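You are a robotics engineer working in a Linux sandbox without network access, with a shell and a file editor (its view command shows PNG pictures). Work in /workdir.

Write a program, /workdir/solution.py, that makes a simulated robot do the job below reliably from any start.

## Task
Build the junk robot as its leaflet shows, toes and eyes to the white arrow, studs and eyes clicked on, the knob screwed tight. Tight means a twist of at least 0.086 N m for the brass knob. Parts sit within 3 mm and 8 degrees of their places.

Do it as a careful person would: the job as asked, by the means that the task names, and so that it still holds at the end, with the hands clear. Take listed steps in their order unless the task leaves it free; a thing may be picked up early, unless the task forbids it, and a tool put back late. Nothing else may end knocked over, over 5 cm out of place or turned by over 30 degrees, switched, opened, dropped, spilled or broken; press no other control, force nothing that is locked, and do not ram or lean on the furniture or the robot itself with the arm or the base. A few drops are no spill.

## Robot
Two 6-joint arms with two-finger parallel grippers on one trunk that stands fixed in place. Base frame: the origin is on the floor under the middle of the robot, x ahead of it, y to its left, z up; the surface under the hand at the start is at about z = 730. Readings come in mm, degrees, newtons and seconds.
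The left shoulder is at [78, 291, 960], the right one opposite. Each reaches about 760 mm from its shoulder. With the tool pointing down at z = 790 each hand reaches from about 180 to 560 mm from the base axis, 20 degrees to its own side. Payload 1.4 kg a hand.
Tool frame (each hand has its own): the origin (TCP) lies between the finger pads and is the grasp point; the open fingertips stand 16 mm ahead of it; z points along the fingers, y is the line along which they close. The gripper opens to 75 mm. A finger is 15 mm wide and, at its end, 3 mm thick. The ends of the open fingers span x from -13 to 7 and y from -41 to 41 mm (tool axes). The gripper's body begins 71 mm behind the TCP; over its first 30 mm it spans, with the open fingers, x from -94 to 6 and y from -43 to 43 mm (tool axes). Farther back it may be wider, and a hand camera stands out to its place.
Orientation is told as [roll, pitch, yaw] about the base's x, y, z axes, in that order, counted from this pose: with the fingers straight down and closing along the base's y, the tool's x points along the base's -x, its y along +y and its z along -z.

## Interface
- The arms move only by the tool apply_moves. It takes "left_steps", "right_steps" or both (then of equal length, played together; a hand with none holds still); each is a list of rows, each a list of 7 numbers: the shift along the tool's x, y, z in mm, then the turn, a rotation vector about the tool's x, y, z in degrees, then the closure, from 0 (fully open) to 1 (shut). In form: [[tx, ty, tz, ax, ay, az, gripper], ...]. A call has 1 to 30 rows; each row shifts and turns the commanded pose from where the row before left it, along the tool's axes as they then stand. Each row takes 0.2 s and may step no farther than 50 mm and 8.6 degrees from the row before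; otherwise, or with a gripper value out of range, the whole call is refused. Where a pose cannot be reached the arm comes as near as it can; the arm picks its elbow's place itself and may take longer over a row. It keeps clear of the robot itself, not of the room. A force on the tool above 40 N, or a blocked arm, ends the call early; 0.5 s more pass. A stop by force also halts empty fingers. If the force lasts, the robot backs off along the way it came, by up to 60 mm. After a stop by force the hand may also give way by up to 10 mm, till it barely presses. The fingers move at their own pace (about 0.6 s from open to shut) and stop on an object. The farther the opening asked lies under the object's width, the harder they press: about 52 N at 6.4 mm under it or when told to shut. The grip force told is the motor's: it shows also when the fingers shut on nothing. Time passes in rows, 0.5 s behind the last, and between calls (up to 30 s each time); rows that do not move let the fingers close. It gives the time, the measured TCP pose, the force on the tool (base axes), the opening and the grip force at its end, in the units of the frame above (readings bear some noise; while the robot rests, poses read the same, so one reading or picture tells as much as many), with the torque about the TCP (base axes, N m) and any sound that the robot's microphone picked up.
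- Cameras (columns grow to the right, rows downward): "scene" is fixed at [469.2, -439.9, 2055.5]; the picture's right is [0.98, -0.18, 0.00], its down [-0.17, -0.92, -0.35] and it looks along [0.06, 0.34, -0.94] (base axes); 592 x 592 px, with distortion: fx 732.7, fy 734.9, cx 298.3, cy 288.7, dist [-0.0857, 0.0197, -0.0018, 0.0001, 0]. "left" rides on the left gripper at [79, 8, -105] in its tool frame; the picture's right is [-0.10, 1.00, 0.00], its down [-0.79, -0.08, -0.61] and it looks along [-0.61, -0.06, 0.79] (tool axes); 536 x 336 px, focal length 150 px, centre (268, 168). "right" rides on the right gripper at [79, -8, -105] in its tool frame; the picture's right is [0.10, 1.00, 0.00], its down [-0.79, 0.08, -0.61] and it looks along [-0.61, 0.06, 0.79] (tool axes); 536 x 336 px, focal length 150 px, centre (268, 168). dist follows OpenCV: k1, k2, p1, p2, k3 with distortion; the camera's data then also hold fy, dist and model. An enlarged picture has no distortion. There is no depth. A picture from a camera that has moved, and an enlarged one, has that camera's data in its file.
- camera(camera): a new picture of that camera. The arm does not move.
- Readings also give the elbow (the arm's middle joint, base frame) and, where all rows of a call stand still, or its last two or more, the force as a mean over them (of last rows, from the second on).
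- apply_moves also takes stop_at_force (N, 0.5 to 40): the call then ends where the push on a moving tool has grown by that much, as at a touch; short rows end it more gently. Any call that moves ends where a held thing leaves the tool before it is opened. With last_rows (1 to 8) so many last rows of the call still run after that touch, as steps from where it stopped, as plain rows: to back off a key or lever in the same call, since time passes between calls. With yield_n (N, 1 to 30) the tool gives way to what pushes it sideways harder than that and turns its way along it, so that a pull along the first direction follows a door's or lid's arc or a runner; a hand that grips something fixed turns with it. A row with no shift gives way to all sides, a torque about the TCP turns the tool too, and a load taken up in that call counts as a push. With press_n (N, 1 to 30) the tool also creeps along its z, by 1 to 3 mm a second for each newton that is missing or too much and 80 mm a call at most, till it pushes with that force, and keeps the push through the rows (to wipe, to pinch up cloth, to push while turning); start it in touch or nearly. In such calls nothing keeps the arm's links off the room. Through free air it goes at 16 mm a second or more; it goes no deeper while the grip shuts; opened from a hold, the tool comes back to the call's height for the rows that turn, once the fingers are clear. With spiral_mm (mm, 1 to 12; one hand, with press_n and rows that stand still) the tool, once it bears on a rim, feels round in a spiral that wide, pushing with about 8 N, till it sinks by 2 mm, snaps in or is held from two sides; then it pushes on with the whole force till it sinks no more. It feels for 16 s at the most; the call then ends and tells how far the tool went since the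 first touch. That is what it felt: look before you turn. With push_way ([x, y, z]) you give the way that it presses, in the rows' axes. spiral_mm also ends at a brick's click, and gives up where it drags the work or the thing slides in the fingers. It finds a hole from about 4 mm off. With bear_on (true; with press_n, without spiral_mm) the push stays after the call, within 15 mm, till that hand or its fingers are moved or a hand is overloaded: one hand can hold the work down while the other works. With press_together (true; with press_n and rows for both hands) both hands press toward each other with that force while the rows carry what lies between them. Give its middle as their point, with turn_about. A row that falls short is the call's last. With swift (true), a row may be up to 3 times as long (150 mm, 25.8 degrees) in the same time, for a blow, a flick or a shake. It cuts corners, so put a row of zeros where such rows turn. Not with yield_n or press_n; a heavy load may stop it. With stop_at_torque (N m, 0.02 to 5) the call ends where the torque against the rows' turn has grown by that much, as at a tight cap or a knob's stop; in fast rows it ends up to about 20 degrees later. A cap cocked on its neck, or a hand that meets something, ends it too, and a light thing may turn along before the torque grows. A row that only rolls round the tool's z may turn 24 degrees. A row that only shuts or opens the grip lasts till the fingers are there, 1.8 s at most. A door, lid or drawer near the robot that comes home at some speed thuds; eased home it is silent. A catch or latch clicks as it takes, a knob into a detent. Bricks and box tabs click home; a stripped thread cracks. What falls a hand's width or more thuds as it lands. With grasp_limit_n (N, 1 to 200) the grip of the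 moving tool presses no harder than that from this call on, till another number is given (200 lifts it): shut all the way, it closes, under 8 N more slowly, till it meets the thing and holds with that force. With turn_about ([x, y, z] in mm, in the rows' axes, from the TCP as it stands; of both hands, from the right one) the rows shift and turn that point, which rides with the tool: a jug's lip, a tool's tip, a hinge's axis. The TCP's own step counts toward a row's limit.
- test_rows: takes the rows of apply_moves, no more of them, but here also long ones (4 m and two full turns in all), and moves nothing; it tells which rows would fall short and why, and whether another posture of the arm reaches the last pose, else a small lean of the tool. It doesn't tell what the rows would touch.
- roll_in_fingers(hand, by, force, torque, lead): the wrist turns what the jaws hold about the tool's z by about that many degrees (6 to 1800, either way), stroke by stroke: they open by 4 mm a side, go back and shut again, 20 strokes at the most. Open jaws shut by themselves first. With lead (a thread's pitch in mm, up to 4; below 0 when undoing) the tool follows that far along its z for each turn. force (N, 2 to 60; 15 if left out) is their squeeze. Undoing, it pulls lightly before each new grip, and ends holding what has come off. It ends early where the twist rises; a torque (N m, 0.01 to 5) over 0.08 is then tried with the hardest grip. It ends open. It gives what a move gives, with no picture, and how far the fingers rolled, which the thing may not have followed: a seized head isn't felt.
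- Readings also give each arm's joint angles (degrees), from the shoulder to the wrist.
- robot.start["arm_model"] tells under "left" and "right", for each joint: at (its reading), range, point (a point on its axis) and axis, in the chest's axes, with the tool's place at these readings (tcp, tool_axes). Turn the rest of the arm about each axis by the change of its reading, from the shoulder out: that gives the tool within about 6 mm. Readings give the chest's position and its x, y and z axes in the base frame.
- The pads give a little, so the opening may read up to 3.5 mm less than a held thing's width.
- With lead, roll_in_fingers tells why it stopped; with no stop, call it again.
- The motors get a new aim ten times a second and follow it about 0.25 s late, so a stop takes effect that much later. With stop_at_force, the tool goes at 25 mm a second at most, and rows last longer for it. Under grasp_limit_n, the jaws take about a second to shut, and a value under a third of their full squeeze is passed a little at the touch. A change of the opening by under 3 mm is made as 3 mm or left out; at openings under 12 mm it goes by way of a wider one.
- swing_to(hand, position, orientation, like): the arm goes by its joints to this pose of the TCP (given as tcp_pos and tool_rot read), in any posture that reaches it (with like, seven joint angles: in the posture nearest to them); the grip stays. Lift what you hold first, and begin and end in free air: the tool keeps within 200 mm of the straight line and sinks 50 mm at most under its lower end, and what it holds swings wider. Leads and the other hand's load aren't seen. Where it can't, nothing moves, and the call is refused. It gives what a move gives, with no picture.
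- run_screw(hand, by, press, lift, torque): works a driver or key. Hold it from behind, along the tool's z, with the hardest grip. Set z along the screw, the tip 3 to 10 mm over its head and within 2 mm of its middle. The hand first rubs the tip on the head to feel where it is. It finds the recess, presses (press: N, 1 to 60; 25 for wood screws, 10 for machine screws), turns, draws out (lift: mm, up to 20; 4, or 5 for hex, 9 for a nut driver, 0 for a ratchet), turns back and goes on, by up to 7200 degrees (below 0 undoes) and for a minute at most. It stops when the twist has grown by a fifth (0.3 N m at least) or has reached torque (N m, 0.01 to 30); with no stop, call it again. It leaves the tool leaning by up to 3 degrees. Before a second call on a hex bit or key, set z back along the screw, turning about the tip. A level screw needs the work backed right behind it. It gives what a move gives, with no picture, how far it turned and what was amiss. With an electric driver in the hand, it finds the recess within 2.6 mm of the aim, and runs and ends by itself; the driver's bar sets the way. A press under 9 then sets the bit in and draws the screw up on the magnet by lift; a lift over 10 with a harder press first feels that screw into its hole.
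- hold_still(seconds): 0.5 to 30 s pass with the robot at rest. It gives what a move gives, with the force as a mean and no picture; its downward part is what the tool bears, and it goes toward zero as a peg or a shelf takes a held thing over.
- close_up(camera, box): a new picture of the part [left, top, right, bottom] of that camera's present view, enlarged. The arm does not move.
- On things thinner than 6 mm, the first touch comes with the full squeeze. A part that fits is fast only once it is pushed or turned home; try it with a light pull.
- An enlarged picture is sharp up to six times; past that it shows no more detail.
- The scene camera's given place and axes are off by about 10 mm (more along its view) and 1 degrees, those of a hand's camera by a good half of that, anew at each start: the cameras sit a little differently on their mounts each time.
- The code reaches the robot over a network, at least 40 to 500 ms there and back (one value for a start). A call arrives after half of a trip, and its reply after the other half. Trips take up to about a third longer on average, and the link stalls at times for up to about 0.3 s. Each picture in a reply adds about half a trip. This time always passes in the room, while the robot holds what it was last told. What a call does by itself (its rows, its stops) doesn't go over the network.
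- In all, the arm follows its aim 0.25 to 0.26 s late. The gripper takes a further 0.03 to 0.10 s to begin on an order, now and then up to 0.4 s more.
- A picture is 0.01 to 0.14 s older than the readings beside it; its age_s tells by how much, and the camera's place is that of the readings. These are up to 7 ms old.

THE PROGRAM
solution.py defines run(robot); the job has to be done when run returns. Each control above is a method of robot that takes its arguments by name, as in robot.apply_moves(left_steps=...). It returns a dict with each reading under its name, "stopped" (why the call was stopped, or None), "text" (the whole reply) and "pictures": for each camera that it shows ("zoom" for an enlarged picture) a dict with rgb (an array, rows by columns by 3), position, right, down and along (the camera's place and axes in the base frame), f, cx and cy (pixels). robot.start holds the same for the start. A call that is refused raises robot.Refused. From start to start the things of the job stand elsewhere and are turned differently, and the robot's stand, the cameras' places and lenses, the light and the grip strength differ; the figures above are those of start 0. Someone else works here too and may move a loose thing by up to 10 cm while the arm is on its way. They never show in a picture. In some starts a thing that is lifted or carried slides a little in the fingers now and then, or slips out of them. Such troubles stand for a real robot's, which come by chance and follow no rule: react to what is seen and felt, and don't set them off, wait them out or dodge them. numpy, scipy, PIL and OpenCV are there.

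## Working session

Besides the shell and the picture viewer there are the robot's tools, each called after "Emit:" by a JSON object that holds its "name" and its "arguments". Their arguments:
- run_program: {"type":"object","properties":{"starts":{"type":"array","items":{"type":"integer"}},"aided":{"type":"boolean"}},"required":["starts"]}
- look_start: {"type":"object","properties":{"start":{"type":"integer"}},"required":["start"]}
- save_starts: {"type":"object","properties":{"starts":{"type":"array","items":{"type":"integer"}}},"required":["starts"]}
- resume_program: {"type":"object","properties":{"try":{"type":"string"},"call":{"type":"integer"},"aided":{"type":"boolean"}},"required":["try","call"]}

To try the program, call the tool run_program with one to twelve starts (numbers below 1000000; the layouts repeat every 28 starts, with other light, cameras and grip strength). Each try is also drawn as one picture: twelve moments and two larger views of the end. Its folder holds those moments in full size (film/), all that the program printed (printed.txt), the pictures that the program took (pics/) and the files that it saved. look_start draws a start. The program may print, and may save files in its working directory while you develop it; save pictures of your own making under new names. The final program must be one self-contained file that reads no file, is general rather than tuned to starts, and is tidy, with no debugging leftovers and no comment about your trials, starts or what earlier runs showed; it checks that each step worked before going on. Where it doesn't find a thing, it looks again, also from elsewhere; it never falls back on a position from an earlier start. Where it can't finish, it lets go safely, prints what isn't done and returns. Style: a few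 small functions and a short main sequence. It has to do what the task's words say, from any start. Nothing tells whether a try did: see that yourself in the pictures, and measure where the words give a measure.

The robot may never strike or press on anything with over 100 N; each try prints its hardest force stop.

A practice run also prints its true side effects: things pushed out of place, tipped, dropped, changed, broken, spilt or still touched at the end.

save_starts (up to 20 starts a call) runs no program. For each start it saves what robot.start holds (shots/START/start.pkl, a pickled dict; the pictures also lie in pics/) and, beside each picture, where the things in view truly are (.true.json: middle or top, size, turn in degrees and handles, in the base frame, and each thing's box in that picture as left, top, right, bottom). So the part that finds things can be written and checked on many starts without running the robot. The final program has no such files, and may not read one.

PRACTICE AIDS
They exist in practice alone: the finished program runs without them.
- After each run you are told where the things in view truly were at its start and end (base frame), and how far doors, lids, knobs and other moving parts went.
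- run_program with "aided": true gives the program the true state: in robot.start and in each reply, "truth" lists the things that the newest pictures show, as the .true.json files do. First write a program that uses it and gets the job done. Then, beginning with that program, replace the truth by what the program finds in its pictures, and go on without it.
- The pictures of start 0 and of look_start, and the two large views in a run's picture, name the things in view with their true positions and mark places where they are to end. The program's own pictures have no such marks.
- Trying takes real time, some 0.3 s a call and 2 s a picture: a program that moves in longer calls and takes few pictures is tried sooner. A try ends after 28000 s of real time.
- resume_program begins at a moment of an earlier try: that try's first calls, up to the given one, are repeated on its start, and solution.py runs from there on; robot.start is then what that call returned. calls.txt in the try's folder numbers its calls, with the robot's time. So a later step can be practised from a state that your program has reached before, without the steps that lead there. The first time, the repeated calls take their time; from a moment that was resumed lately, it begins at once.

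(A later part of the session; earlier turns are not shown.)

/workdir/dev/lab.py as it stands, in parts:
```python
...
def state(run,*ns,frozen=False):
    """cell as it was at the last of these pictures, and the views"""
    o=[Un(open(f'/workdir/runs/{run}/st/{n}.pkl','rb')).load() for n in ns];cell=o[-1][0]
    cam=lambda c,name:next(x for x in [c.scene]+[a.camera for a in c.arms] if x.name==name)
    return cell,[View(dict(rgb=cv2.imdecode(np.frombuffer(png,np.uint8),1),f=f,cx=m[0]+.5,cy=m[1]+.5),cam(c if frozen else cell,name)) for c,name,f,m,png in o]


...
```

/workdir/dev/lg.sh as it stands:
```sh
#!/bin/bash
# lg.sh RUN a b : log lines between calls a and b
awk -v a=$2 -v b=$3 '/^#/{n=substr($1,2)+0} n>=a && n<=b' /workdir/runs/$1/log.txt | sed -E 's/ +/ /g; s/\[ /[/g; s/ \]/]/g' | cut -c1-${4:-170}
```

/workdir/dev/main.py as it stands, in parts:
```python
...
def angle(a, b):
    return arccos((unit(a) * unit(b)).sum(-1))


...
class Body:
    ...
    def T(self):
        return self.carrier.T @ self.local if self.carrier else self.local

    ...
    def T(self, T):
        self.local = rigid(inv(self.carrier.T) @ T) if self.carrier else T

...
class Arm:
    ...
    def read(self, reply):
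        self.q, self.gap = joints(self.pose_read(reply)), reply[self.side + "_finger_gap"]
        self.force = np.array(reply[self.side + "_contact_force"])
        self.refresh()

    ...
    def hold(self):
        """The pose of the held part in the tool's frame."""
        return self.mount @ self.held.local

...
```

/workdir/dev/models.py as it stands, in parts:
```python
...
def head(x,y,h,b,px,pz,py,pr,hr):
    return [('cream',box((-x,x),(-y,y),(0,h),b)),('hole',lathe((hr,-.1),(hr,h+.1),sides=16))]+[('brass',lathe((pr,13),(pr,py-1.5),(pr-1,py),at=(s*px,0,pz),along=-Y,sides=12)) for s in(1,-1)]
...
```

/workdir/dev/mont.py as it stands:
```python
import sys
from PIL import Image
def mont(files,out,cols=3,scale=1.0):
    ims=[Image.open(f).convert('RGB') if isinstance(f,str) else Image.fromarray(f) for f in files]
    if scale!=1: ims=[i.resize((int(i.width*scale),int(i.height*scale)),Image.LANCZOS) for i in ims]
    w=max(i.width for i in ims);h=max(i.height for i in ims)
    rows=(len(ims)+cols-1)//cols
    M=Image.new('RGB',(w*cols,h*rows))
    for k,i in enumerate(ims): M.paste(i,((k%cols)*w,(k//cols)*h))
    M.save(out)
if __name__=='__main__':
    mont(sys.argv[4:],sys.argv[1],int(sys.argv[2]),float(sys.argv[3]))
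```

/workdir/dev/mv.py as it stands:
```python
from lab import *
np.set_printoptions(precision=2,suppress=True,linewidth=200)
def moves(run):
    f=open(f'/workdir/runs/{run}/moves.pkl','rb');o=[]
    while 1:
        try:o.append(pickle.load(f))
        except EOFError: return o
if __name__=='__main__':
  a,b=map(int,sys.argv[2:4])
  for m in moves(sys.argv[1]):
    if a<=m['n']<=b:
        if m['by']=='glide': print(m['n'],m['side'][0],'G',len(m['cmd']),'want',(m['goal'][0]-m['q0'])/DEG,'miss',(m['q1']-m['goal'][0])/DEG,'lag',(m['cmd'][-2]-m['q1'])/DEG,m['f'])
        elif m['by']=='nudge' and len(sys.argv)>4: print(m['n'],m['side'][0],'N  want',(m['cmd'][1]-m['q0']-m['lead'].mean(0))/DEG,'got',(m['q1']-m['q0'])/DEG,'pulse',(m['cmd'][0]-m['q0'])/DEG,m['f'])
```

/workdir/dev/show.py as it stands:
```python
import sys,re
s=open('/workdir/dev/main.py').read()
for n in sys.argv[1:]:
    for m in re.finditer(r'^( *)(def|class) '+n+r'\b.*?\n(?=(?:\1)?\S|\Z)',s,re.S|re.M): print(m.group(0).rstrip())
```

```bash
cd /workdir/dev; bash lg.sh 042_start230 1236 1460 | cut -c1-150 | head -70; cat ../runs/042_start230/printed.txt | cut -c1-600; python3 show.py let_go withdraw look_round look_at
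```

```text
#1238 work 0.37 [0.81 0.81 -4.68] [-0.57 -2.11 -7.16] [-0.5 -0.9 0.5]
#1238 lean 1.81
#1241 work 0.36 [0.4 0.64 -4.95] [-0.33 -1.18 -5.71] [-0.9 -3.2 0.1]
#1244 SOUND heard: thud, thud
#1250 sees 0.5 0.73 [0.09 0.04 0.02 0.1 0.01 0.4]
#1252 sees 0.63 0.63 [0.05 0.09 -0.15 0.02 -0.03 0.68]
#1254 trim 1 [0.18 0.21 -0.02]
#1255 pinch right 0.55 42.1
#1264 seat 0.02 [0.03 -0.04 2.49] [1.25 0.14 -0.08]
#1269 seat 0.04 [-0.12 0.06 3.22] [0.67 -0.23 -0.57]
#1275 seat 0.02 [0.08 0.11 9.25] [-0.35 0.32 0.97]
#1342 !! Trying again: the eye does not show on its peg
#1361 turned iron stand [-1.13 0.93 0. -0. -0. -1.57]
#1368 seat 0.07 [-0.07 0.02 -2.56] [0.73 -0.41 -0.25]
#1374 seat 0.05 [0.17 -0.21 -2.88] [0.34 -0.48 -0.42]
#1380 seat 0.02 [-0.1 -0.22 7.88] [0.14 -0.3 -0.16]
#1445 !! Trying again: the eye does not show on its peg
#800 shoulder stud does not lie as expected; #1342 eye does not show on its peg; #1445 eye does not show on its peg; #1546 eye does not show on its peg; #1647 eye does not show on its peg; #1751 eye does not show on its peg; #1852 eye does not show on its peg; #1952 eye does not show on its peg; #1983 GAVE UP eye
done 26 cpu 616 real 8314 MB 293
def let_go(cell, arm, carrier=None):
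    """Open the fingers as far as there is room."""
    part, gap = arm.held, arm.gap
    part.attach(carrier)
    arm.held = None
    if part is cell.stand:
        part.T = pose(rot(Z * heading(part.T[:, 0])), [*part.T[:2, 3], cell.board.T[2, 3]])
    arm.grip(next((gap + s for s in (18, 12) if clearance(fingers(arm.T, gap + s + 3), cell.resting(part)) > 0), gap + 8))
def withdraw(cell, arm):
    """Draw a hand back into the open."""
    way = escape(arm, arm.q, cell.obstacles(arm) + cell.other(arm).whole())[1:]
    if way:
        arm.glide(way, 10)
def look_round(cell, wanted):
    """Bring what is known of the loose parts up to date, searching with the hands while a wanted kind is missing."""
    for view in searching(cell):
        for _ in range(4):
            recognise(cell, view)
            for part in cell.loose():
                if part.T is not None and not part.sure:
                    with suppress(Blocked):
                        examine(cell, part)
        cell.changed = False
        if not any(p.T is None and p.shape in wanted for p in cell.parts):
            return
def look_at(cell, point, radius, part=None, earlier=()):
    """A picture of a place by the hand that sees it best, from another side than an earlier one. Its camera is a copy."""
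    loose, screens = not (part and part.carrier), cell.resting(part) + [cell.board]
    across = point - earlier[0].camera.T[:3, 3] if earlier else 0 * Z if loose else part.T[:3, 2]
    choices = [(*viewpoint(cell, arm, point, across, screens + other.bodies(), other.whole(), loose), arm)
               for arm, other in (cell.arms, cell.arms[::-1])]
    _, q, arm = max(choices, key=lambda c: c[0])
    if q is None:
        raise Blocked("a part lies where no hand can look at it")
    travel(cell, arm, q)
    locate_hand(cell, arm, point)
    view = arm.camera.view(point, radius)
    view.camera = copy(view.camera)
    return view
```

View /workdir/runs/042_start230/film.png

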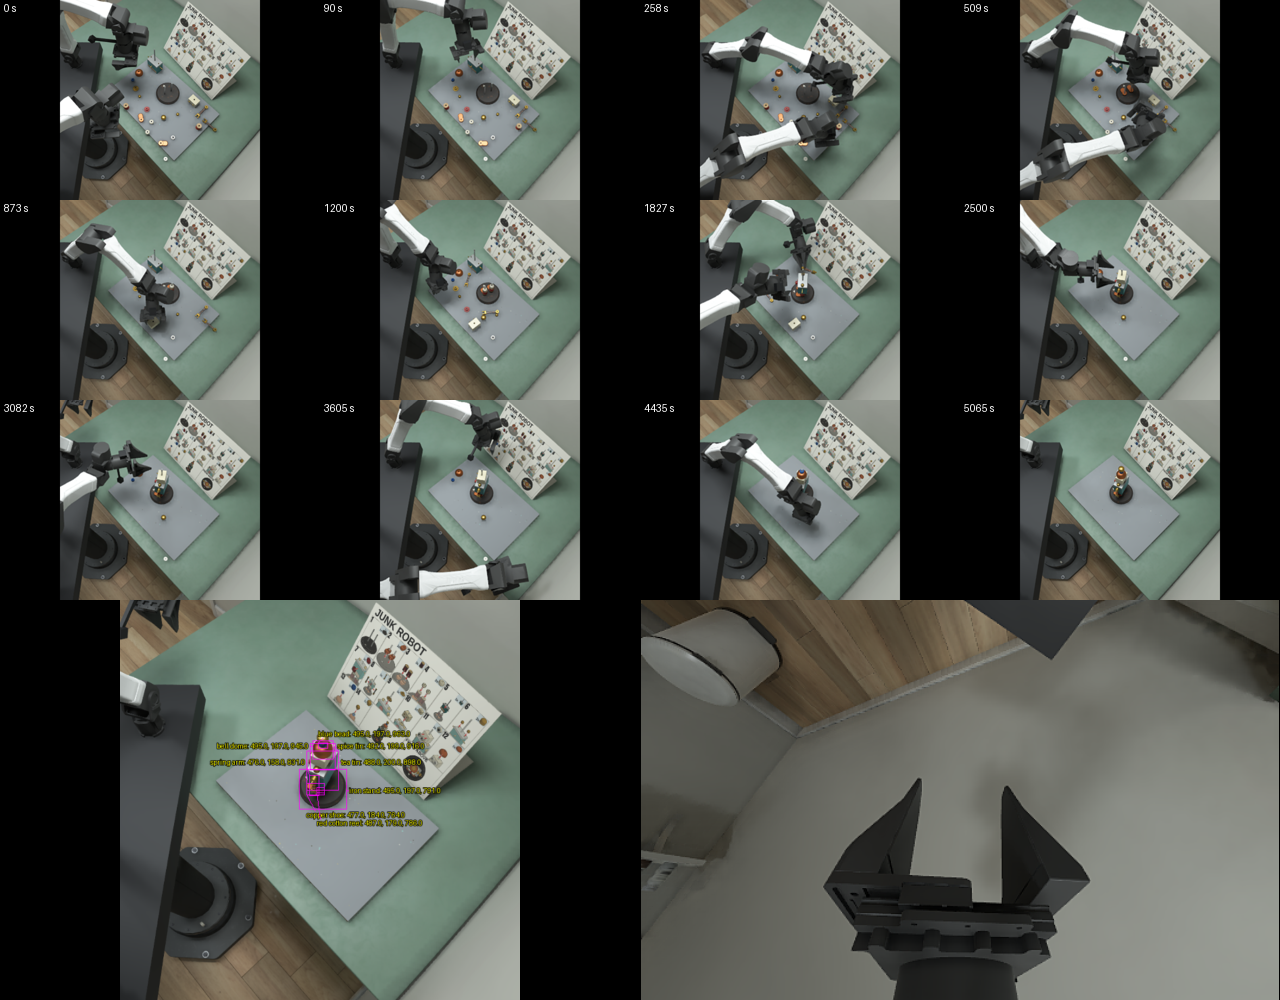

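```bash
cd /workdir/runs/042_start230; ls film; sed -n 1236,1262p calls.txt | tr '\n' ';'; cd /workdir/dev; python3 mv.py 042_start230 1236 1258 | cut -c1-200; python3 show.py searching; python3 - <<'E'
from lab import *
cell,vs=state('042_start230',1240,1241)
for a in cell.arms: print(a.side,a.T[:3,3],a.T[:3,2],a.opening)
print(cell.head.T[:3,3],cell.head.T[:3,1])
E
```

```text
00_0s.png
01_90s.png
02_258s.png
03_509s.png
04_873s.png
05_1200s.png
06_1827s.png
07_2500s.png
08_3082s.png
09_3605s.png
10_4435s.png
11_5065s.png
1236 2232.7 s apply_moves;1237 2232.9 s close_up;1238 2233.3 s close_up;1239 2240.9 s apply_moves;1240 2241.1 s close_up;1241 2241.4 s close_up;1242 2249.4 s apply_moves;1243 2250.5 s apply_moves;1244 2253.3 s apply_moves;1245 2254.6 s apply_moves;1246 2261.6 s apply_moves;1247 2262.8 s apply_moves;1248 2264.7 s apply_moves;1249 2265.0 s close_up;1250 2265.8 s close_up;1251 2268.8 s apply_moves;1252 2269.0 s close_up;1253 2271.2 s apply_moves;1254 2272.4 s apply_moves;1255 2274.0 s apply_moves;1256 2275.2 s apply_moves;1257 2277.8 s apply_moves;1258 2280.5 s apply_moves;1259 2284.8 s apply_moves;1260 2285.0 s close_up;1261 2285.8 s close_up;1262 2290.1 s apply_moves;1236 r G 5 want [0.16 0.   0.   0.   0.   0.  ] miss [-0.16  0.02  0.01 -0.03  0.    0.  ] lag [ 0.29  0.21 -0.1  -0.21 -0.14 -0.06] [-0.5 -0.9  0.5]
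1239 r G 5 want [0.16 0.   0.   0.   0.   0.  ] miss [-0.12 -0.03  0.06 -0.07  0.05 -0.04] lag [ 0.24  0.26 -0.16 -0.17 -0.19 -0.02] [-0.9 -3.2  0.1]
1244 r G 10 want [ 2.61 -4.62  7.3  -0.89 -2.42  2.03] miss [-0.27  1.41 -0.67  0.34 -0.09  0.25] lag [ 0.39 -2.6   1.75 -1.72 -1.23  0.79] [1.5 0.2 0.2]
1247 r G 32 want [-27.91 -16.06   7.4    1.5   94.31  81.46] miss [-0.14  0.44 -0.38  0.01 -0.17 -0.06] lag [-0.15  1.21 -0.89 -1.57  1.2   0.98] [ 0.6 -1.1  0.1]
1248 r G 6 want [ 0.62 -1.24  3.55 -2.49 -0.3   0.25] miss [-0.1   0.95 -0.07 -0.03 -0.28  0.14] lag [ 0.36 -2.44  1.45 -1.53 -1.    0.81] [-0.4  0.2 -1.2]
1251 r G 10 want [-1.3   5.23 -5.05 -2.22  6.59 -5.27] miss [ 0.2  -0.13 -0.14  0.04 -0.21 -0.07] lag [-0.42  1.55 -0.93 -1.59  1.33 -1.1 ] [-0.6 -0.3  0.1]
1253 r G 6 want [-0.49  1.06 -0.03 -0.4   0.67 -0.27] miss [-0.01 -0.21  0.01 -0.51 -0.1  -0.12] lag [-0.31  1.7   0.19 -1.06  1.33 -1.01] [-0.3  0.1  0.5]
1257 r G 9 want [ 0.   -2.85 -4.19  7.05  0.01 -0.  ] miss [-0.16  0.52  0.16  0.23  0.19 -0.06] lag [ 0.15 -2.31 -1.17  0.68 -0.14 -0.07] [ 0.1 -1.  -1.4]
1258 r G 6 want [ 0.   -0.57 -1.3   1.87  0.01 -0.  ] miss [ 0.02 -0.15  0.58 -0.55 -0.02  0.02] lag [-0.03 -1.9  -1.66  1.34  0.07 -0.15] [0.4 0.2 0. ]
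def searching(cell):
    """Pictures of the table: the scene camera's, then the hands', beginning where the first shows least."""
    park(cell)
    view, cell.phantoms = survey(cell), []
    notice_changes(cell, view)
    spots = [[x, y, 0] for y in (-110, 70, -200, 200) for x in (-240, -80, 80, 240)]
    spots = apply(cell.board.T, spots + RANDOM.uniform(-30, 30, (len(spots), 3)) * [1, 1, 0])
    shown = [visible(cell.scene.T[:3, 3], spot + box((-40, 40), (-40, 40), (8,)), cell.screens()).mean() for spot in spots]
    yield view
    for n in np.argsort(np.add(shown, np.linspace(0, 0.6, len(spots)))):
        with suppress(Blocked):
            yield look_at(cell, spots[n], 110)
left [ 547.6   237.13 1006.32] [ 0.41 -0.71 -0.58] 67.4
right [459.41 175.99 923.82] [ 0.97  0.09 -0.22] 0.0
[501.16 180.56 898.  ] [ 0.97 -0.26 -0.  ]
```

```bash
cd /workdir/dev; R=../runs/042_start230; python3 mont.py /tmp/m.png 2 1.1 $R/film/07_2500s.png $R/film/08_3082s.png $R/film/09_3605s.png $R/film/11_5065s.png
```

```text
(no output)
```

View /tmp/m.png

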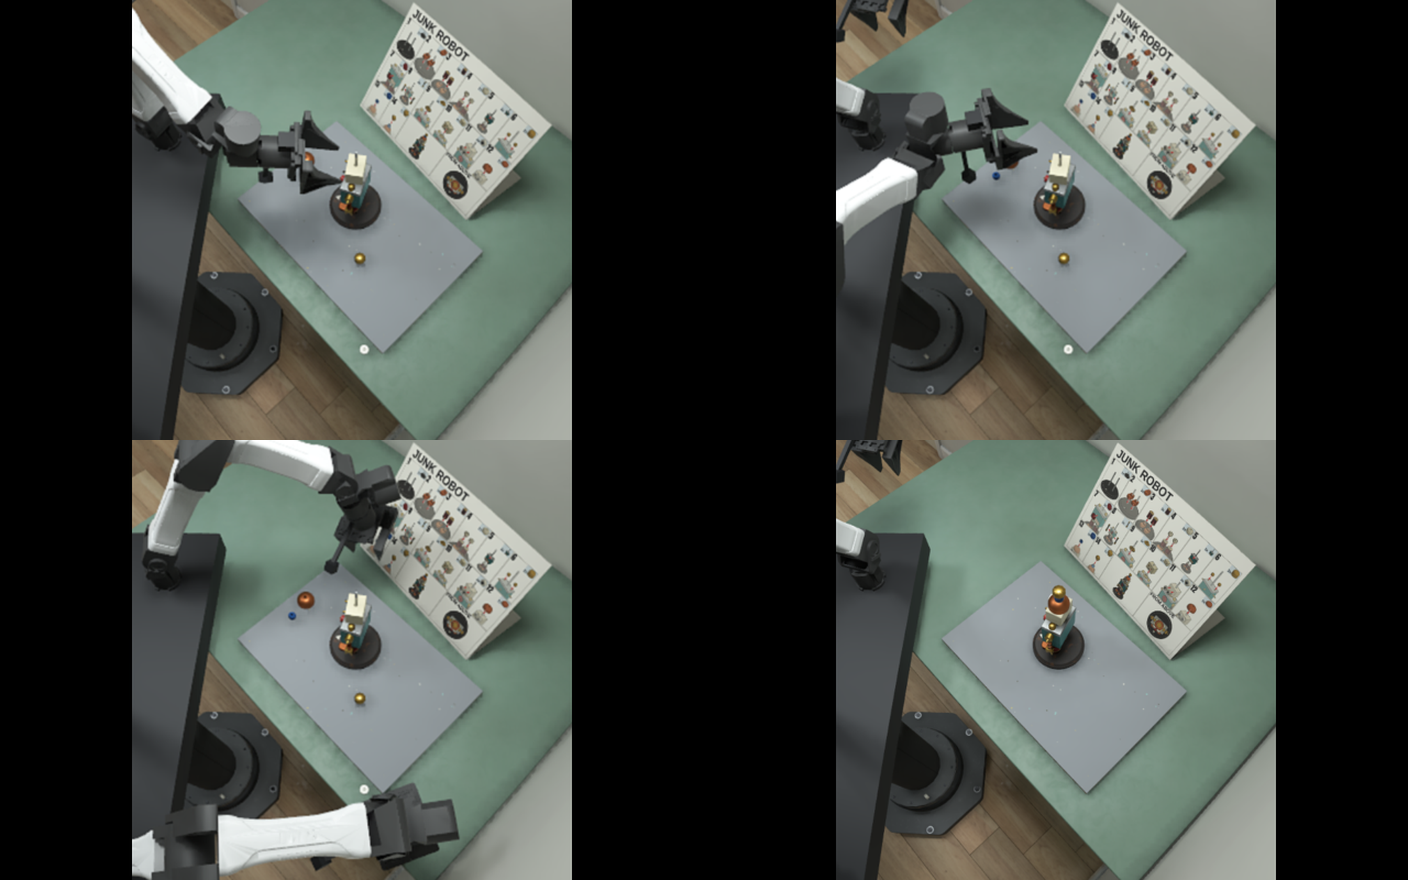

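```bash
cd /workdir/dev; sed -n 140,330p src/6_arm.py; python3 show.py mountings best_turn
```

```text
        q = self.solve(T)
        spare, luck = leeway(q), sum(np.exp(-(norm(q - mishap) / 0.5) ** 2) for mishap in self.mishaps)
        cost = np.exp(-abs(spare) / (6 * DEG)) + 0.15 * q[..., 4] ** 2 + 0.045 * q[..., 5] ** 2 + 0.7 * luck
        return np.where(spare < 0, np.inf, cost)

    def hand(self, T, gap):
        return fingers(T, gap) + [Body(HAND, T), Body(STALK, T), Body(LENS, T @ self.mount)]

    def bodies(self, q=None, gap=None, laden=True):
        chain = self.links(self.q if q is None else q)
        load = [Body(self.held.shape, chain[-1] @ self.hold)] if self.held and laden else []
        return self.hand(chain[-1], gap or self.gap) + load + [Body(WRIST, chain[3]), Body(FOREARM, chain[2])]

    def whole(self, q=None, laden=True):
        """All of the arm, with the berth that the other arm has to give it."""
        upper = Body(UPPER_ARM, self.links(self.q if q is None else q)[1])
        return [Body(b.shape, b.T, self.berth) for b in self.bodies(q, laden=laden) + [upper]]

    def call(self, control, **arguments):
        try:
            reply = getattr(self.robot, control)(**arguments)
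        except self.robot.Refused as refusal:
            raise Trouble(refusal) from None
        for arm in self.crew:
            arm.read(reply)
        heard = str(reply.get("heard"))
        self.clicked = (self.clicked or "snap" in heard or "click" in heard) and "pop" not in heard
        return reply

    def resync(self):
        """Make the commanded pose known again: it becomes the pose read, as it does for both arms when a call is stopped."""
        q, T = self.q, frames(self.q)[-1]
        turn = Rotation.from_matrix(T[:3, :3] @ DOWN).as_euler("xyz", degrees=True)
        with suppress(Trouble):
            self.call("swing_to", hand=self.side, position=(T[:3, 3] + self.shoulder).tolist(), orientation=turn.tolist())
            self.told, self.aim = q, T

    def row(self, q):
        """The row that takes the commanded pose to a posture. Rows count to two decimals only."""
        step = inv(self.aim) @ frames(q)[-1]
        row = np.r_[step[:3, 3], rotvec(step[:3, :3]) / DEG].round(2)
        self.told, self.aim = q, rigid(self.aim @ pose(rot(row[3:] * DEG), row[:3]))
        return [*row.tolist(), 1 - self.opening / 75]

    def play(self, commands, **options):
        """Send joint commands, one a row."""
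        path = [self.told]
        for q in commands:
            x = twist(frames(path[-1])[-1], frames(q)[-1])
            path += list(np.linspace(path[-1], q, int(max(norm(x[:3]) / 47, norm(x[3:]) / DEG / 8.2)) + 2)[1:])
        for first in range(1, len(path), 30):
            reply = self.call("apply_moves", **{self.side + "_steps": [self.row(q) for q in path[first:first + 30]]}, **options)
            if reply["stopped"] or "short by" in reply["text"]:
                self.trunk.berth += 4 * ("robot's body" in reply["text"])
                for arm in self.crew:
                    arm.berth += 4 * ("other arm" in reply["text"])
                    arm.told, arm.aim = arm.q, frames(arm.q)[-1]
                    arm.resync()
                raise Trouble(reply["stopped"]) if reply["stopped"] else Blocked(f"the {self.side} arm falls short")
        return reply

    def glide(self, way, pace=30.0, free=True):
        """Go through joint waypoints at pace mm a row, leading each joint by its friction."""
        if leeway(np.array(way)).min() < min(leeway(self.q), 0) - 5 * DEG:
            raise Blocked(f"the {self.side} arm would pass its limits")
        path = [self.q]
        for q in np.clip(way, LOWEST - 3 * DEG, HIGHEST + 3 * DEG):
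            d = abs(q - path[-1])
            lengths = [twist(frames(a)[-1], frames(a + (q - path[-1]) / 20)[-1]) for a in np.linspace(path[-1], q, 4)]
            rows = max(max(norm(t[:3]), norm(t[3:]) * 300) for t in lengths) * 20 / pace
            path += list(np.linspace(path[-1], q, int(max(rows, d.max() * 150 / pace)) + 2)[1:])
        path, sense, turned = np.array(path), np.zeros(6), self.q
        commands = []
        for n in range(1, len(path)):
            ahead = np.where(abs(path[n] - turned) > 0.1 * DEG, np.sign(path[n] - turned), 0)
            sense, turned = np.where(ahead, ahead, sense), np.where(ahead, path[n], turned)
            lead = self.lead.mean(0) + sense * np.ptp(self.lead, axis=0) / 2
            if n == 1 or abs(lead - (commands[-1] - path[n - 1])).max() > DEG:
                commands.append(path[n - 1] + (self.lead.mean(0) + lead) / 2)
            commands.append(path[n] + lead)
        reply = self.play(commands + [commands[-1]] * 2 + [path[-1] + self.lead.mean(0)])
        miss = path[-1] - self.q
        if abs(miss).max() > (5 if free else 14) * DEG:
            self.play([self.q] * 2)
            raise Trouble(f"the {self.side} arm has met something")
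        if free and abs(miss).max() > 1.8 * DEG:
            self.resync()
        elif free:
            self.lead += 0.5 * miss.clip(-0.6 * DEG, 0.6 * DEG) * [sense < 0, sense > 0]
            self.lead = np.clip(self.lead * [[-1], [1]], 0.1 * FRICTION, 2.2 * FRICTION) * [[-1], [1]]
        return reply

    def go(self, T, pace, free=True):
        """Take the tool to a pose by the straight way."""
        x = twist(self.T, T)
        count = int(max(norm(x[:3]), norm(x[3:]) * 150) / 15) + 1
        return self.glide([self.solve(twisted(self.T, x * (n + 1) / count)) for n in range(count)], pace, free)

    def circle(self, centre, turn, pace, sink=0.0):
        """Swing the tool round the upright line through a point."""
        poses = [shift(-Z * sink) @ about(centre, Z * t) @ self.T for t in np.linspace(0, turn, int(abs(turn) * 4) + 2)]
        return self.glide([self.solve(T) for T in poses[1:]], pace, False)

    def nudge(self, change):
        """Turn joints by a fraction of a degree, each with a short pulse past its friction."""
        before, side, sense = self.q, (change > 0).astype(int), np.sign(change)
        rest = before + self.lead.mean(0)
        self.play([rest + sense * self.breakaway[side, range(6)] + 2 * np.clip(change, -0.8 * DEG, 0.8 * DEG), rest + change])
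        self.breakaway[side, range(6)] += np.clip(1.2 * sense * (change - (self.q - before)), -0.4 * DEG, 0.3 * DEG)
        self.breakaway = np.clip(self.breakaway, 0.4 * BREAKAWAY, 1.7 * BREAKAWAY)

    def sway(self, q, point):
        """How a point (in the tool's frame) moves with each joint."""
        chain = self.links(q)
        axes = [T[:3, :3] @ axis for T, (axis, _) in zip(chain, LINKS)]
        return np.cross(axes, apply(chain[-1], point) - chain[:-1, :3, 3])

    def stroke(self, q, point, way):
        """The one joint that moves a point most nearly that way: its turn for a mm, and the way it truly goes."""
        sway = self.sway(q, point)
        n = np.argmax(abs(sway @ way) / (norm(sway) + 25))
        sense = np.sign(sway[n] @ way)
        return np.eye(6)[n] * sense / norm(sway[n]), unit(sway[n]) * sense

    def trim(self, goal, points, axis, across, along):
        """Nudge the tool until points (in the tool's frame) are where the goal has them, within the two tolerances."""
        W = ((EYE - np.outer(axis, axis)) / across + np.outer(axis, axis) / along) / np.sqrt(len(points))
        wrist, misses = [3, 4, 5][:1 + len(points)], []
        for n in range(14):
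            miss = ((apply(goal, points) - apply(self.T, points)) @ W).ravel()
            misses.append(norm(miss))
            if misses[-1] < 1 or n > np.argmin(misses) + 5 or leeway(self.q) < -2.5 * DEG:
                break
            J, choices = np.hstack([self.sway(self.q, point) @ W for point in points]), []
            for used, price in ((wrist, 0), (wrist + [0], 0.3), (wrist + [1], 0.6), (wrist + [2], 0.6)):
                change = np.zeros(6)
                change[used] = np.linalg.solve(J[used] @ J[used].T + 200 * np.eye(len(used)), J[used] @ miss)
                choices.append((norm(change @ J - miss) ** 2 + 800 * change @ change + price, change))
            change = min(choices, key=lambda c: c[0])[1]
            self.nudge(change * (norm(J) * abs(change) > 0.4) / max(1, abs(change).max() / (1.5 * DEG)))
        log("  trim" if misses[-1] < 1 else "  trim failed", n, np.linalg.solve(W, miss[:3]))

    def push(self, force, point, wiggle=0.0):
        """Press with a force at a point (in the tool's frame), circling with another across it; then ease off."""
        across = wiggle * unit(np.cross(force, X + Y + Z))
        held = [force + rot(unit(force) * n * np.pi / 3) @ across * min(0.4 + n / 8, 1) for n in range(14 if wiggle else 2)]
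        forces = np.vstack([np.linspace(0, force, int(norm(force) / 2) + 2), held, np.outer([1, 0.7, 0.4, 0.1], force)])
        return self.play(self.q + self.lead.mean(0) + forces @ self.sway(self.q, point).T / STIFFNESS)

    def grip(self, opening, **options):
        self.opening = float(np.clip(opening, 0, 75))
        return self.play([self.told], **options)

def mountings(cell, grip, part, seat, slack=0.0):
    """The cheapest way to seat a part held so: cost, the part's turn on the seat, and how far out it is let go."""
    best, costs = (np.inf, None, None), seat_costs(grip.arm, grip.local, seat)[:, 0]
    fall = np.clip(seat.peg - 20, 0, 40)
    costs += seat.kind is SHOE and grip.width > 40  # held by its ends, a shoe turns as it is let go
    for n in np.argsort(costs):
        if costs[n] >= min(best[0], 5):
            break
        turn, reached, least = seat.turns[n][0], np.inf, np.inf
        for out in [*np.linspace(seat.peg + 12, 6, int(seat.peg / 15) + 2), 0]:
            T = seat.at(out) @ turn
            needed = 3 if out and fall else 0.5 - slack * (out == 0)
            if leeway(grip.arm.solve(T @ grip.local)) < 0 or (gap := room(cell, grip, T, part, 6)) < needed:
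                break
            reached, least = out, min(least, gap) if out else least
        cost = costs[n] + (reached / 30 if fall else 3 * np.exp(-least / 2.5))
        if reached <= fall and cost < best[0]:
            best = cost, turn, reached
    return best
def best_turn(cell, seat):
    """By how much to turn the stand so that an arm works well at a seat."""
    stand, start, best = cell.stand, cell.stand.T, (np.inf, 0)
    grips, senses, pull = handy_grips(cell, seat.kind), {-1, 0, 1}, drawn_in(cell)
    for turn in sorted(np.arange(-260, 270, 10) * DEG, key=abs):
        stand.T, bother = shift(pull * (turn != 0)) @ start @ pose(rot(Z * turn)), 0.4 * (turn != 0) + 0.25 * abs(turn)
        if bother + 0.4 > best[0] or turn and len(free_grips(cell, stand, 2)) < 2:
            senses.discard(np.sign(turn))
        if np.sign(turn) in senses:
            grips.sort(key=lambda grip: seat_costs(grip.arm, grip.local, seat).min())
            costs = sorted(min(mountings(cell, grip, None, seat)[0], 4) for grip in grips[:12])
            best = min(best, (bother + np.mean(costs[:4]), turn))
    stand.T = start
    log("  best turn", best[0], best[1] / DEG)
    return best[1]
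```

```bash
cd /workdir/dev; cat > t_eye5.py <<'E'
from lab import *
import re
for f in sorted(glob.glob('/workdir/runs/04[02]_start*/log.txt')):
    run=f.split('/')[-2];L=open(f).read().split('\n');on=False;first=None
    for i,l in enumerate(L):
        if '==== seat' in l:
            on='eye' in l;si=int(l.split()[3])
        if not on: continue
        if 'mounting' in l: first=None;nw=0;leans=[];th=''
        if '  work' in l:
            nw+=1
            if first is None: first=int(l.split()[0][1:])
        if '  lean' in l: leans.append(float(l.split()[-1]))
        if 'thud' in l: th='THUD'
        if ('  pinch' in l or 'limits' in l) and first:
            cell,vs=state(run,first);arm=next(a for a in cell.arms if a.held);seat=cell.seats[si];axis=seat.at()[:3,2]
            stroke,way=arm.stroke(arm.q,arm.hold[:3,3],-axis)
            loc=seat.at()[:3,:3].T@way
            print(run[4:],si,arm.side[0],'looks',nw,'max lean %.1f'%max(leans+[0]),th,'LIM'*('limits' in l),'joint',np.argmax(abs(stroke)),'way',loc,'q',np.round(arm.q/DEG),'tilt %.0f'%(angle(arm.T[:3,2],-axis)/DEG),'y_z %.1f'%arm.T[2,1])
            first=None
E
python3 t_eye5.py | cut -c1-170
```

```text
start178 14 l looks 4 max lean 0.0   joint 0 way [-0.12 -0.   -0.99] q [-53.  39.  -8.  58.  42.  68.] tilt 47 y_z 0.3
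start178 15 l looks 4 max lean 0.2   joint 0 way [-0.15 -0.   -0.99] q [-57.  35.  14.  28.  66.  53.] tilt 31 y_z 0.7
start186 14 l looks 3 max lean 0.0   joint 0 way [-0.18  0.   -0.98] q [-55.  46.  -9.  64.  61.  62.] tilt 30 y_z 0.3
start186 15 l looks 5 max lean 0.0   joint 0 way [-0.2  -0.   -0.98] q [-49.   6.  54. -22.  58. -98.] tilt 39 y_z -0.9
start187 14 l looks 4 max lean 0.0   joint 0 way [-0.07  0.   -1.  ] q [-55.  51. -16.  64.  65.  47.] tilt 31 y_z 0.5
start187 15 l looks 3 max lean 0.1   joint 0 way [-0.04 -0.   -1.  ] q [-57.  27.  29.  -5.  65.  64.] tilt 45 y_z 0.9
start188 14 l looks 3 max lean 1.0   joint 0 way [-0.11 -0.   -0.99] q [-57.  55. -18.  69.  70.  36.] tilt 22 y_z 0.5
start188 15 l looks 5 max lean 0.6   joint 0 way [-0.17 -0.   -0.99] q [-58.  22.  39. -20.  59.  72.] tilt 45 y_z 0.9
start190 14 r looks 5 max lean 0.0   joint 0 way [ 0.35  0.   -0.94] q [ 65.  55.  -7. -36. -61.  85.] tilt 21 y_z 1.0
start190 15 r looks 17 max lean 4.8   joint 0 way [ 0.4   0.   -0.92] q [ 69.  69. -39.  -7. -52. -99.] tilt 31 y_z -0.9
start192 14 r looks 3 max lean 0.0 THUD  joint 0 way [-0.09  0.   -1.  ] q [ 32.  70. -39.  -8.  66.  82.] tilt 37 y_z 1.0
start192 14 r looks 9 max lean 3.2   joint 0 way [ 0.18 -0.   -0.98] q [ 32.  76. -37. -38.  64.  91.] tilt 55 y_z 1.0
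start192 15 r looks 7 max lean 2.4   joint 0 way [ 0.16  0.   -0.99] q [ 31.  75. -36. -38.  70.  91.] tilt 48 y_z 1.0
start193 14 r looks 14 max lean 0.0   joint 0 way [ 0.04 -0.   -1.  ] q [ 26.  65. -39.  28.  72.  69.] tilt 38 y_z 0.9
start193 15 r looks 10 max lean 0.0   joint 0 way [ 0.07 -0.   -1.  ] q [ 25.  58. -24.  23.  73.  67.] tilt 39 y_z 0.9
start197 14 l looks 3 max lean 0.0   joint 0 way [-0.38  0.   -0.92] q [-53.  19.  48. -39.  44.  87.] tilt 45 y_z 0.9
start197 15 l looks 12 max lean 1.9   joint 0 way [-0.49 -0.   -0.87] q [-43.   4.  67. -53.  44. -81.] tilt 31 y_z -0.9
start200 14 r looks 3 max lean 0.0   joint 0 way [ 0.27  0.   -0.96] q [ 56.  38.  25. -46.   3. -94.] tilt 81 y_z -1.0
start204 14 r looks 4 max lean 0.1   joint 0 way [-0.04 -0.   -1.  ] q [ 22.  57. -22.  14.  69.  66.] tilt 37 y_z 0.9
start204 15 r looks 5 max lean 0.7   joint 0 way [-0.06 -0.   -1.  ] q [22. 45. -0. -4. 61. 73.] tilt 45 y_z 0.9
start212 14 r looks 3 max lean 0.2   joint 0 way [ 0.09 -0.   -1.  ] q [ 28.  65. -40.  26.  64.  65.] tilt 44 y_z 0.9
start212 15 r looks 10 max lean 2.8   joint 0 way [ 0.14  0.   -0.99] q [ 27.  62. -35.  29.  66.  59.] tilt 45 y_z 0.9
start224 14 l looks 7 max lean 0.0  LIM joint 0 way [-0.17  0.   -0.98] q [-55.  69. -46.  68.  69.  54.] tilt 22 y_z 0.5
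start224 14 l looks 3 max lean 0.0   joint 0 way [-0.08  0.   -1.  ] q [-54.  60. -31.  46.  66.  54.] tilt 30 y_z 0.7
start224 15 l looks 6 max lean 0.0   joint 0 way [-0.1  0.  -1. ] q [-55.  45.  -7.  28.  60.  62.] tilt 38 y_z 0.7
start226 14 l looks 4 max lean 0.1   joint 0 way [-0.24  0.   -0.97] q [-60.  45.   0.  57.  68.  56.] tilt 23 y_z 0.3
start226 15 l looks 4 max lean 0.6   joint 0 way [-0.27 -0.   -0.96] q [-61.  22.  45. -26.  64.  72.] tilt 37 y_z 0.9
start227 14 l looks 5 max lean 1.0   joint 0 way [-0.07  0.   -1.  ] q [-47.  56. -25.  68.  63.  54.] tilt 31 y_z 0.5
start227 15 l looks 7 max lean 2.3   joint 0 way [-0.06  0.   -1.  ] q [-49.  41.   2.  38.  64.  56.] tilt 36 y_z 0.7
start228 14 r looks 9 max lean 4.2   joint 0 way [ 0.22 -0.   -0.98] q [ 71.  68. -44.  32. -63. -82.] tilt 29 y_z -0.7
start228 15 r looks 5 max lean 0.9 THUD  joint 0 way [ 0.19 -0.   -0.98] q [ 70.  65. -34.   8. -57. -86.] tilt 37 y_z -0.9
start228 15 r looks 5 max lean 1.0 THUD  joint 0 way [ 0.28 -0.   -0.96] q [ 70.  65. -37.  18. -58. -93.] tilt 31 y_z -0.7
start229 14 l looks 7 max lean 0.0  LIM joint 0 way [-0.23  0.   -0.97] q [-56.  46.  -2.  57.  66.  63.] tilt 23 y_z 0.3
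start229 14 l looks 3 max lean 0.0   joint 0 way [-0.24  0.   -0.97] q [-57.  34.  18.  16.  65.  66.] tilt 30 y_z 0.7
start229 15 l looks 3 max lean 0.6   joint 0 way [-0.27 -0.   -0.96] q [-38.  -2.  63. -30.  -1.  95.] tilt 82 y_z 0.9
start230 14 r looks 10 max lean 3.7 THUD  joint 0 way [ 0.34  0.   -0.94] q [ 67.  65. -30.  -5. -56. -87.] tilt 30 y_z -0.9
start230 15 r looks 4 max lean 1.1   joint 0 way [ 0.5   0.   -0.87] q [ 67.  71. -29. -42. -53. -84.] tilt 22 y_z -1.0
start231 14 l looks 3 max lean 0.7   joint 0 way [-0.11 -0.   -0.99] q [-57.  51.  -8.  62.  72.  26.] tilt 22 y_z 0.7
start231 15 l looks 3 max lean 0.0   joint 0 way [-0.06  0.   -1.  ] q [-58.  32.  16.  32.  63.  47.] tilt 37 y_z 0.7
start235 14 r looks 14 max lean 4.1   joint 0 way [ 0.02 -0.   -1.  ] q [ 28.  64. -38.  28.  68.  57.] tilt 37 y_z 0.8
start235 15 r looks 14 max lean 4.7   joint 0 way [ 0.21  0.   -0.98] q [ 27.  66. -44.  41.  66.  45.] tilt 45 y_z 0.9
start236 14 r looks 3 max lean 0.2   joint 0 way [ 0.16 -0.   -0.99] q [ 70.  62. -37.  28. -59. -79.] tilt 37 y_z -0.7
start236 15 r looks 4 max lean 0.7   joint 0 way [ 0.2   0.   -0.98] q [ 71.  66. -35.   3. -64. -85.] tilt 30 y_z -0.9
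start237 14 r looks 6 max lean 0.5   joint 0 way [ 0.23  0.   -0.97] q [ 71.  66. -41.  26. -61. -81.] tilt 30 y_z -0.7
start237 15 r looks 4 max lean 0.0  LIM joint 0 way [ 0.24 -0.   -0.97] q [ 70.  66. -43.  23. -52. -86.] tilt 37 y_z -0.7
start237 15 r looks 3 max lean 0.4   joint 0 way [ 0.12 -0.   -0.99] q [ 69.  56. -21.  -3. -41. -83.] tilt 54 y_z -0.9
start264 14 r looks 3 max lean 0.3   joint 0 way [ 0.01  0.   -1.  ] q [ 69.  65. -40.  23. -67. -68.] tilt 37 y_z -0.9
start264 15 r looks 6 max lean 3.2   joint 0 way [ 0.23  0.   -0.97] q [ 70.  61. -26.  -3. -63. -86.] tilt 30 y_z -0.9
```

```bash
cd /workdir/dev; bash lg.sh 042_start228 1451 1476 | cut -c1-120; bash lg.sh 042_start228 1742 1772 | cut -c1-120; R=../runs/042_start228/ov; python3 mont.py /tmp/m.png 2 0.62 $(ls $R/14[67]*work* | tail -4) $(ls $R/17[56]*work* | tail -4)
```

```text
#1451 hold 0.56 [-1.45 0.19 2.38 -0.03 -0.7 0.08]
#1451 mounting 0.76 0
#1456 hold 0.45 [0.05 0. 0.05 -0.11 0.48 0.02]
#1460 work 0.46 [-0.77 1.78 14.17] [-0.72 -1.45 -0.55] [-0.6 0.3 0.7]
#1462 trim 2 [1.54 -1.04 0.11]
#1464 work 0.46 [-2.8 -0.14 15.26] [-0.54 -1.09 0.21] [0.5 -0.8 0.3]
#1464 trim 0 [0.76 -0.23 0.14]
#1467 work 0.4 [0.16 0.02 -3.02] [-0.58 -1.22 -2.15] [0.6 1.2 -0.7]
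#1470 work 0.43 [0.32 0.05 -4.09] [-0.52 -1.11 -2.44] [-1.3 -1.6 0.]
#1473 work 0.27 [3.16 1.71 -7.15] [-5.05 -11.73 -20.48] [0.9 3.9 0.]
#1473 lean 0.9
#1475 SOUND heard: thud
#1742 hold 0.56 [-1.81 0.18 2.39 -0.35 -0.41 -0.07]
#1742 mounting 1.18 0
#1747 hold 0.44 [0.09 -0.06 -0.08 0.3 0.43 -0.02]
#1751 work 0.49 [-3.03 7.01 12.42] [-0.21 -0.57 1.73] [-0.5 -3.8 -0.6]
#1757 trim 6 [1.34 -0.87 0.16]
#1759 work 0.49 [-4.02 0.39 12.2] [-0.22 -0.58 1.22] [-1.7 -3.7 -1.1]
#1759 trim 0 [0.85 -0.74 -0.39]
#1762 work 0.52 [-0.02 0.48 -2.52] [-0.26 -0.71 -0.05] [-0.8 -1.3 0.1]
#1765 work 0.51 [0.02 0.55 -3.9] [-0.31 -0.9 -1.06] [-0.1 -1.7 0.]
#1768 work 0.19 [2.72 1.1 -9.63] [0.72 1.82 4.48] [0. 0.6 -0.7]
#1768 lean 1.0
#1770 SOUND heard: thud
#1771 SOUND heard: thud, thud
```

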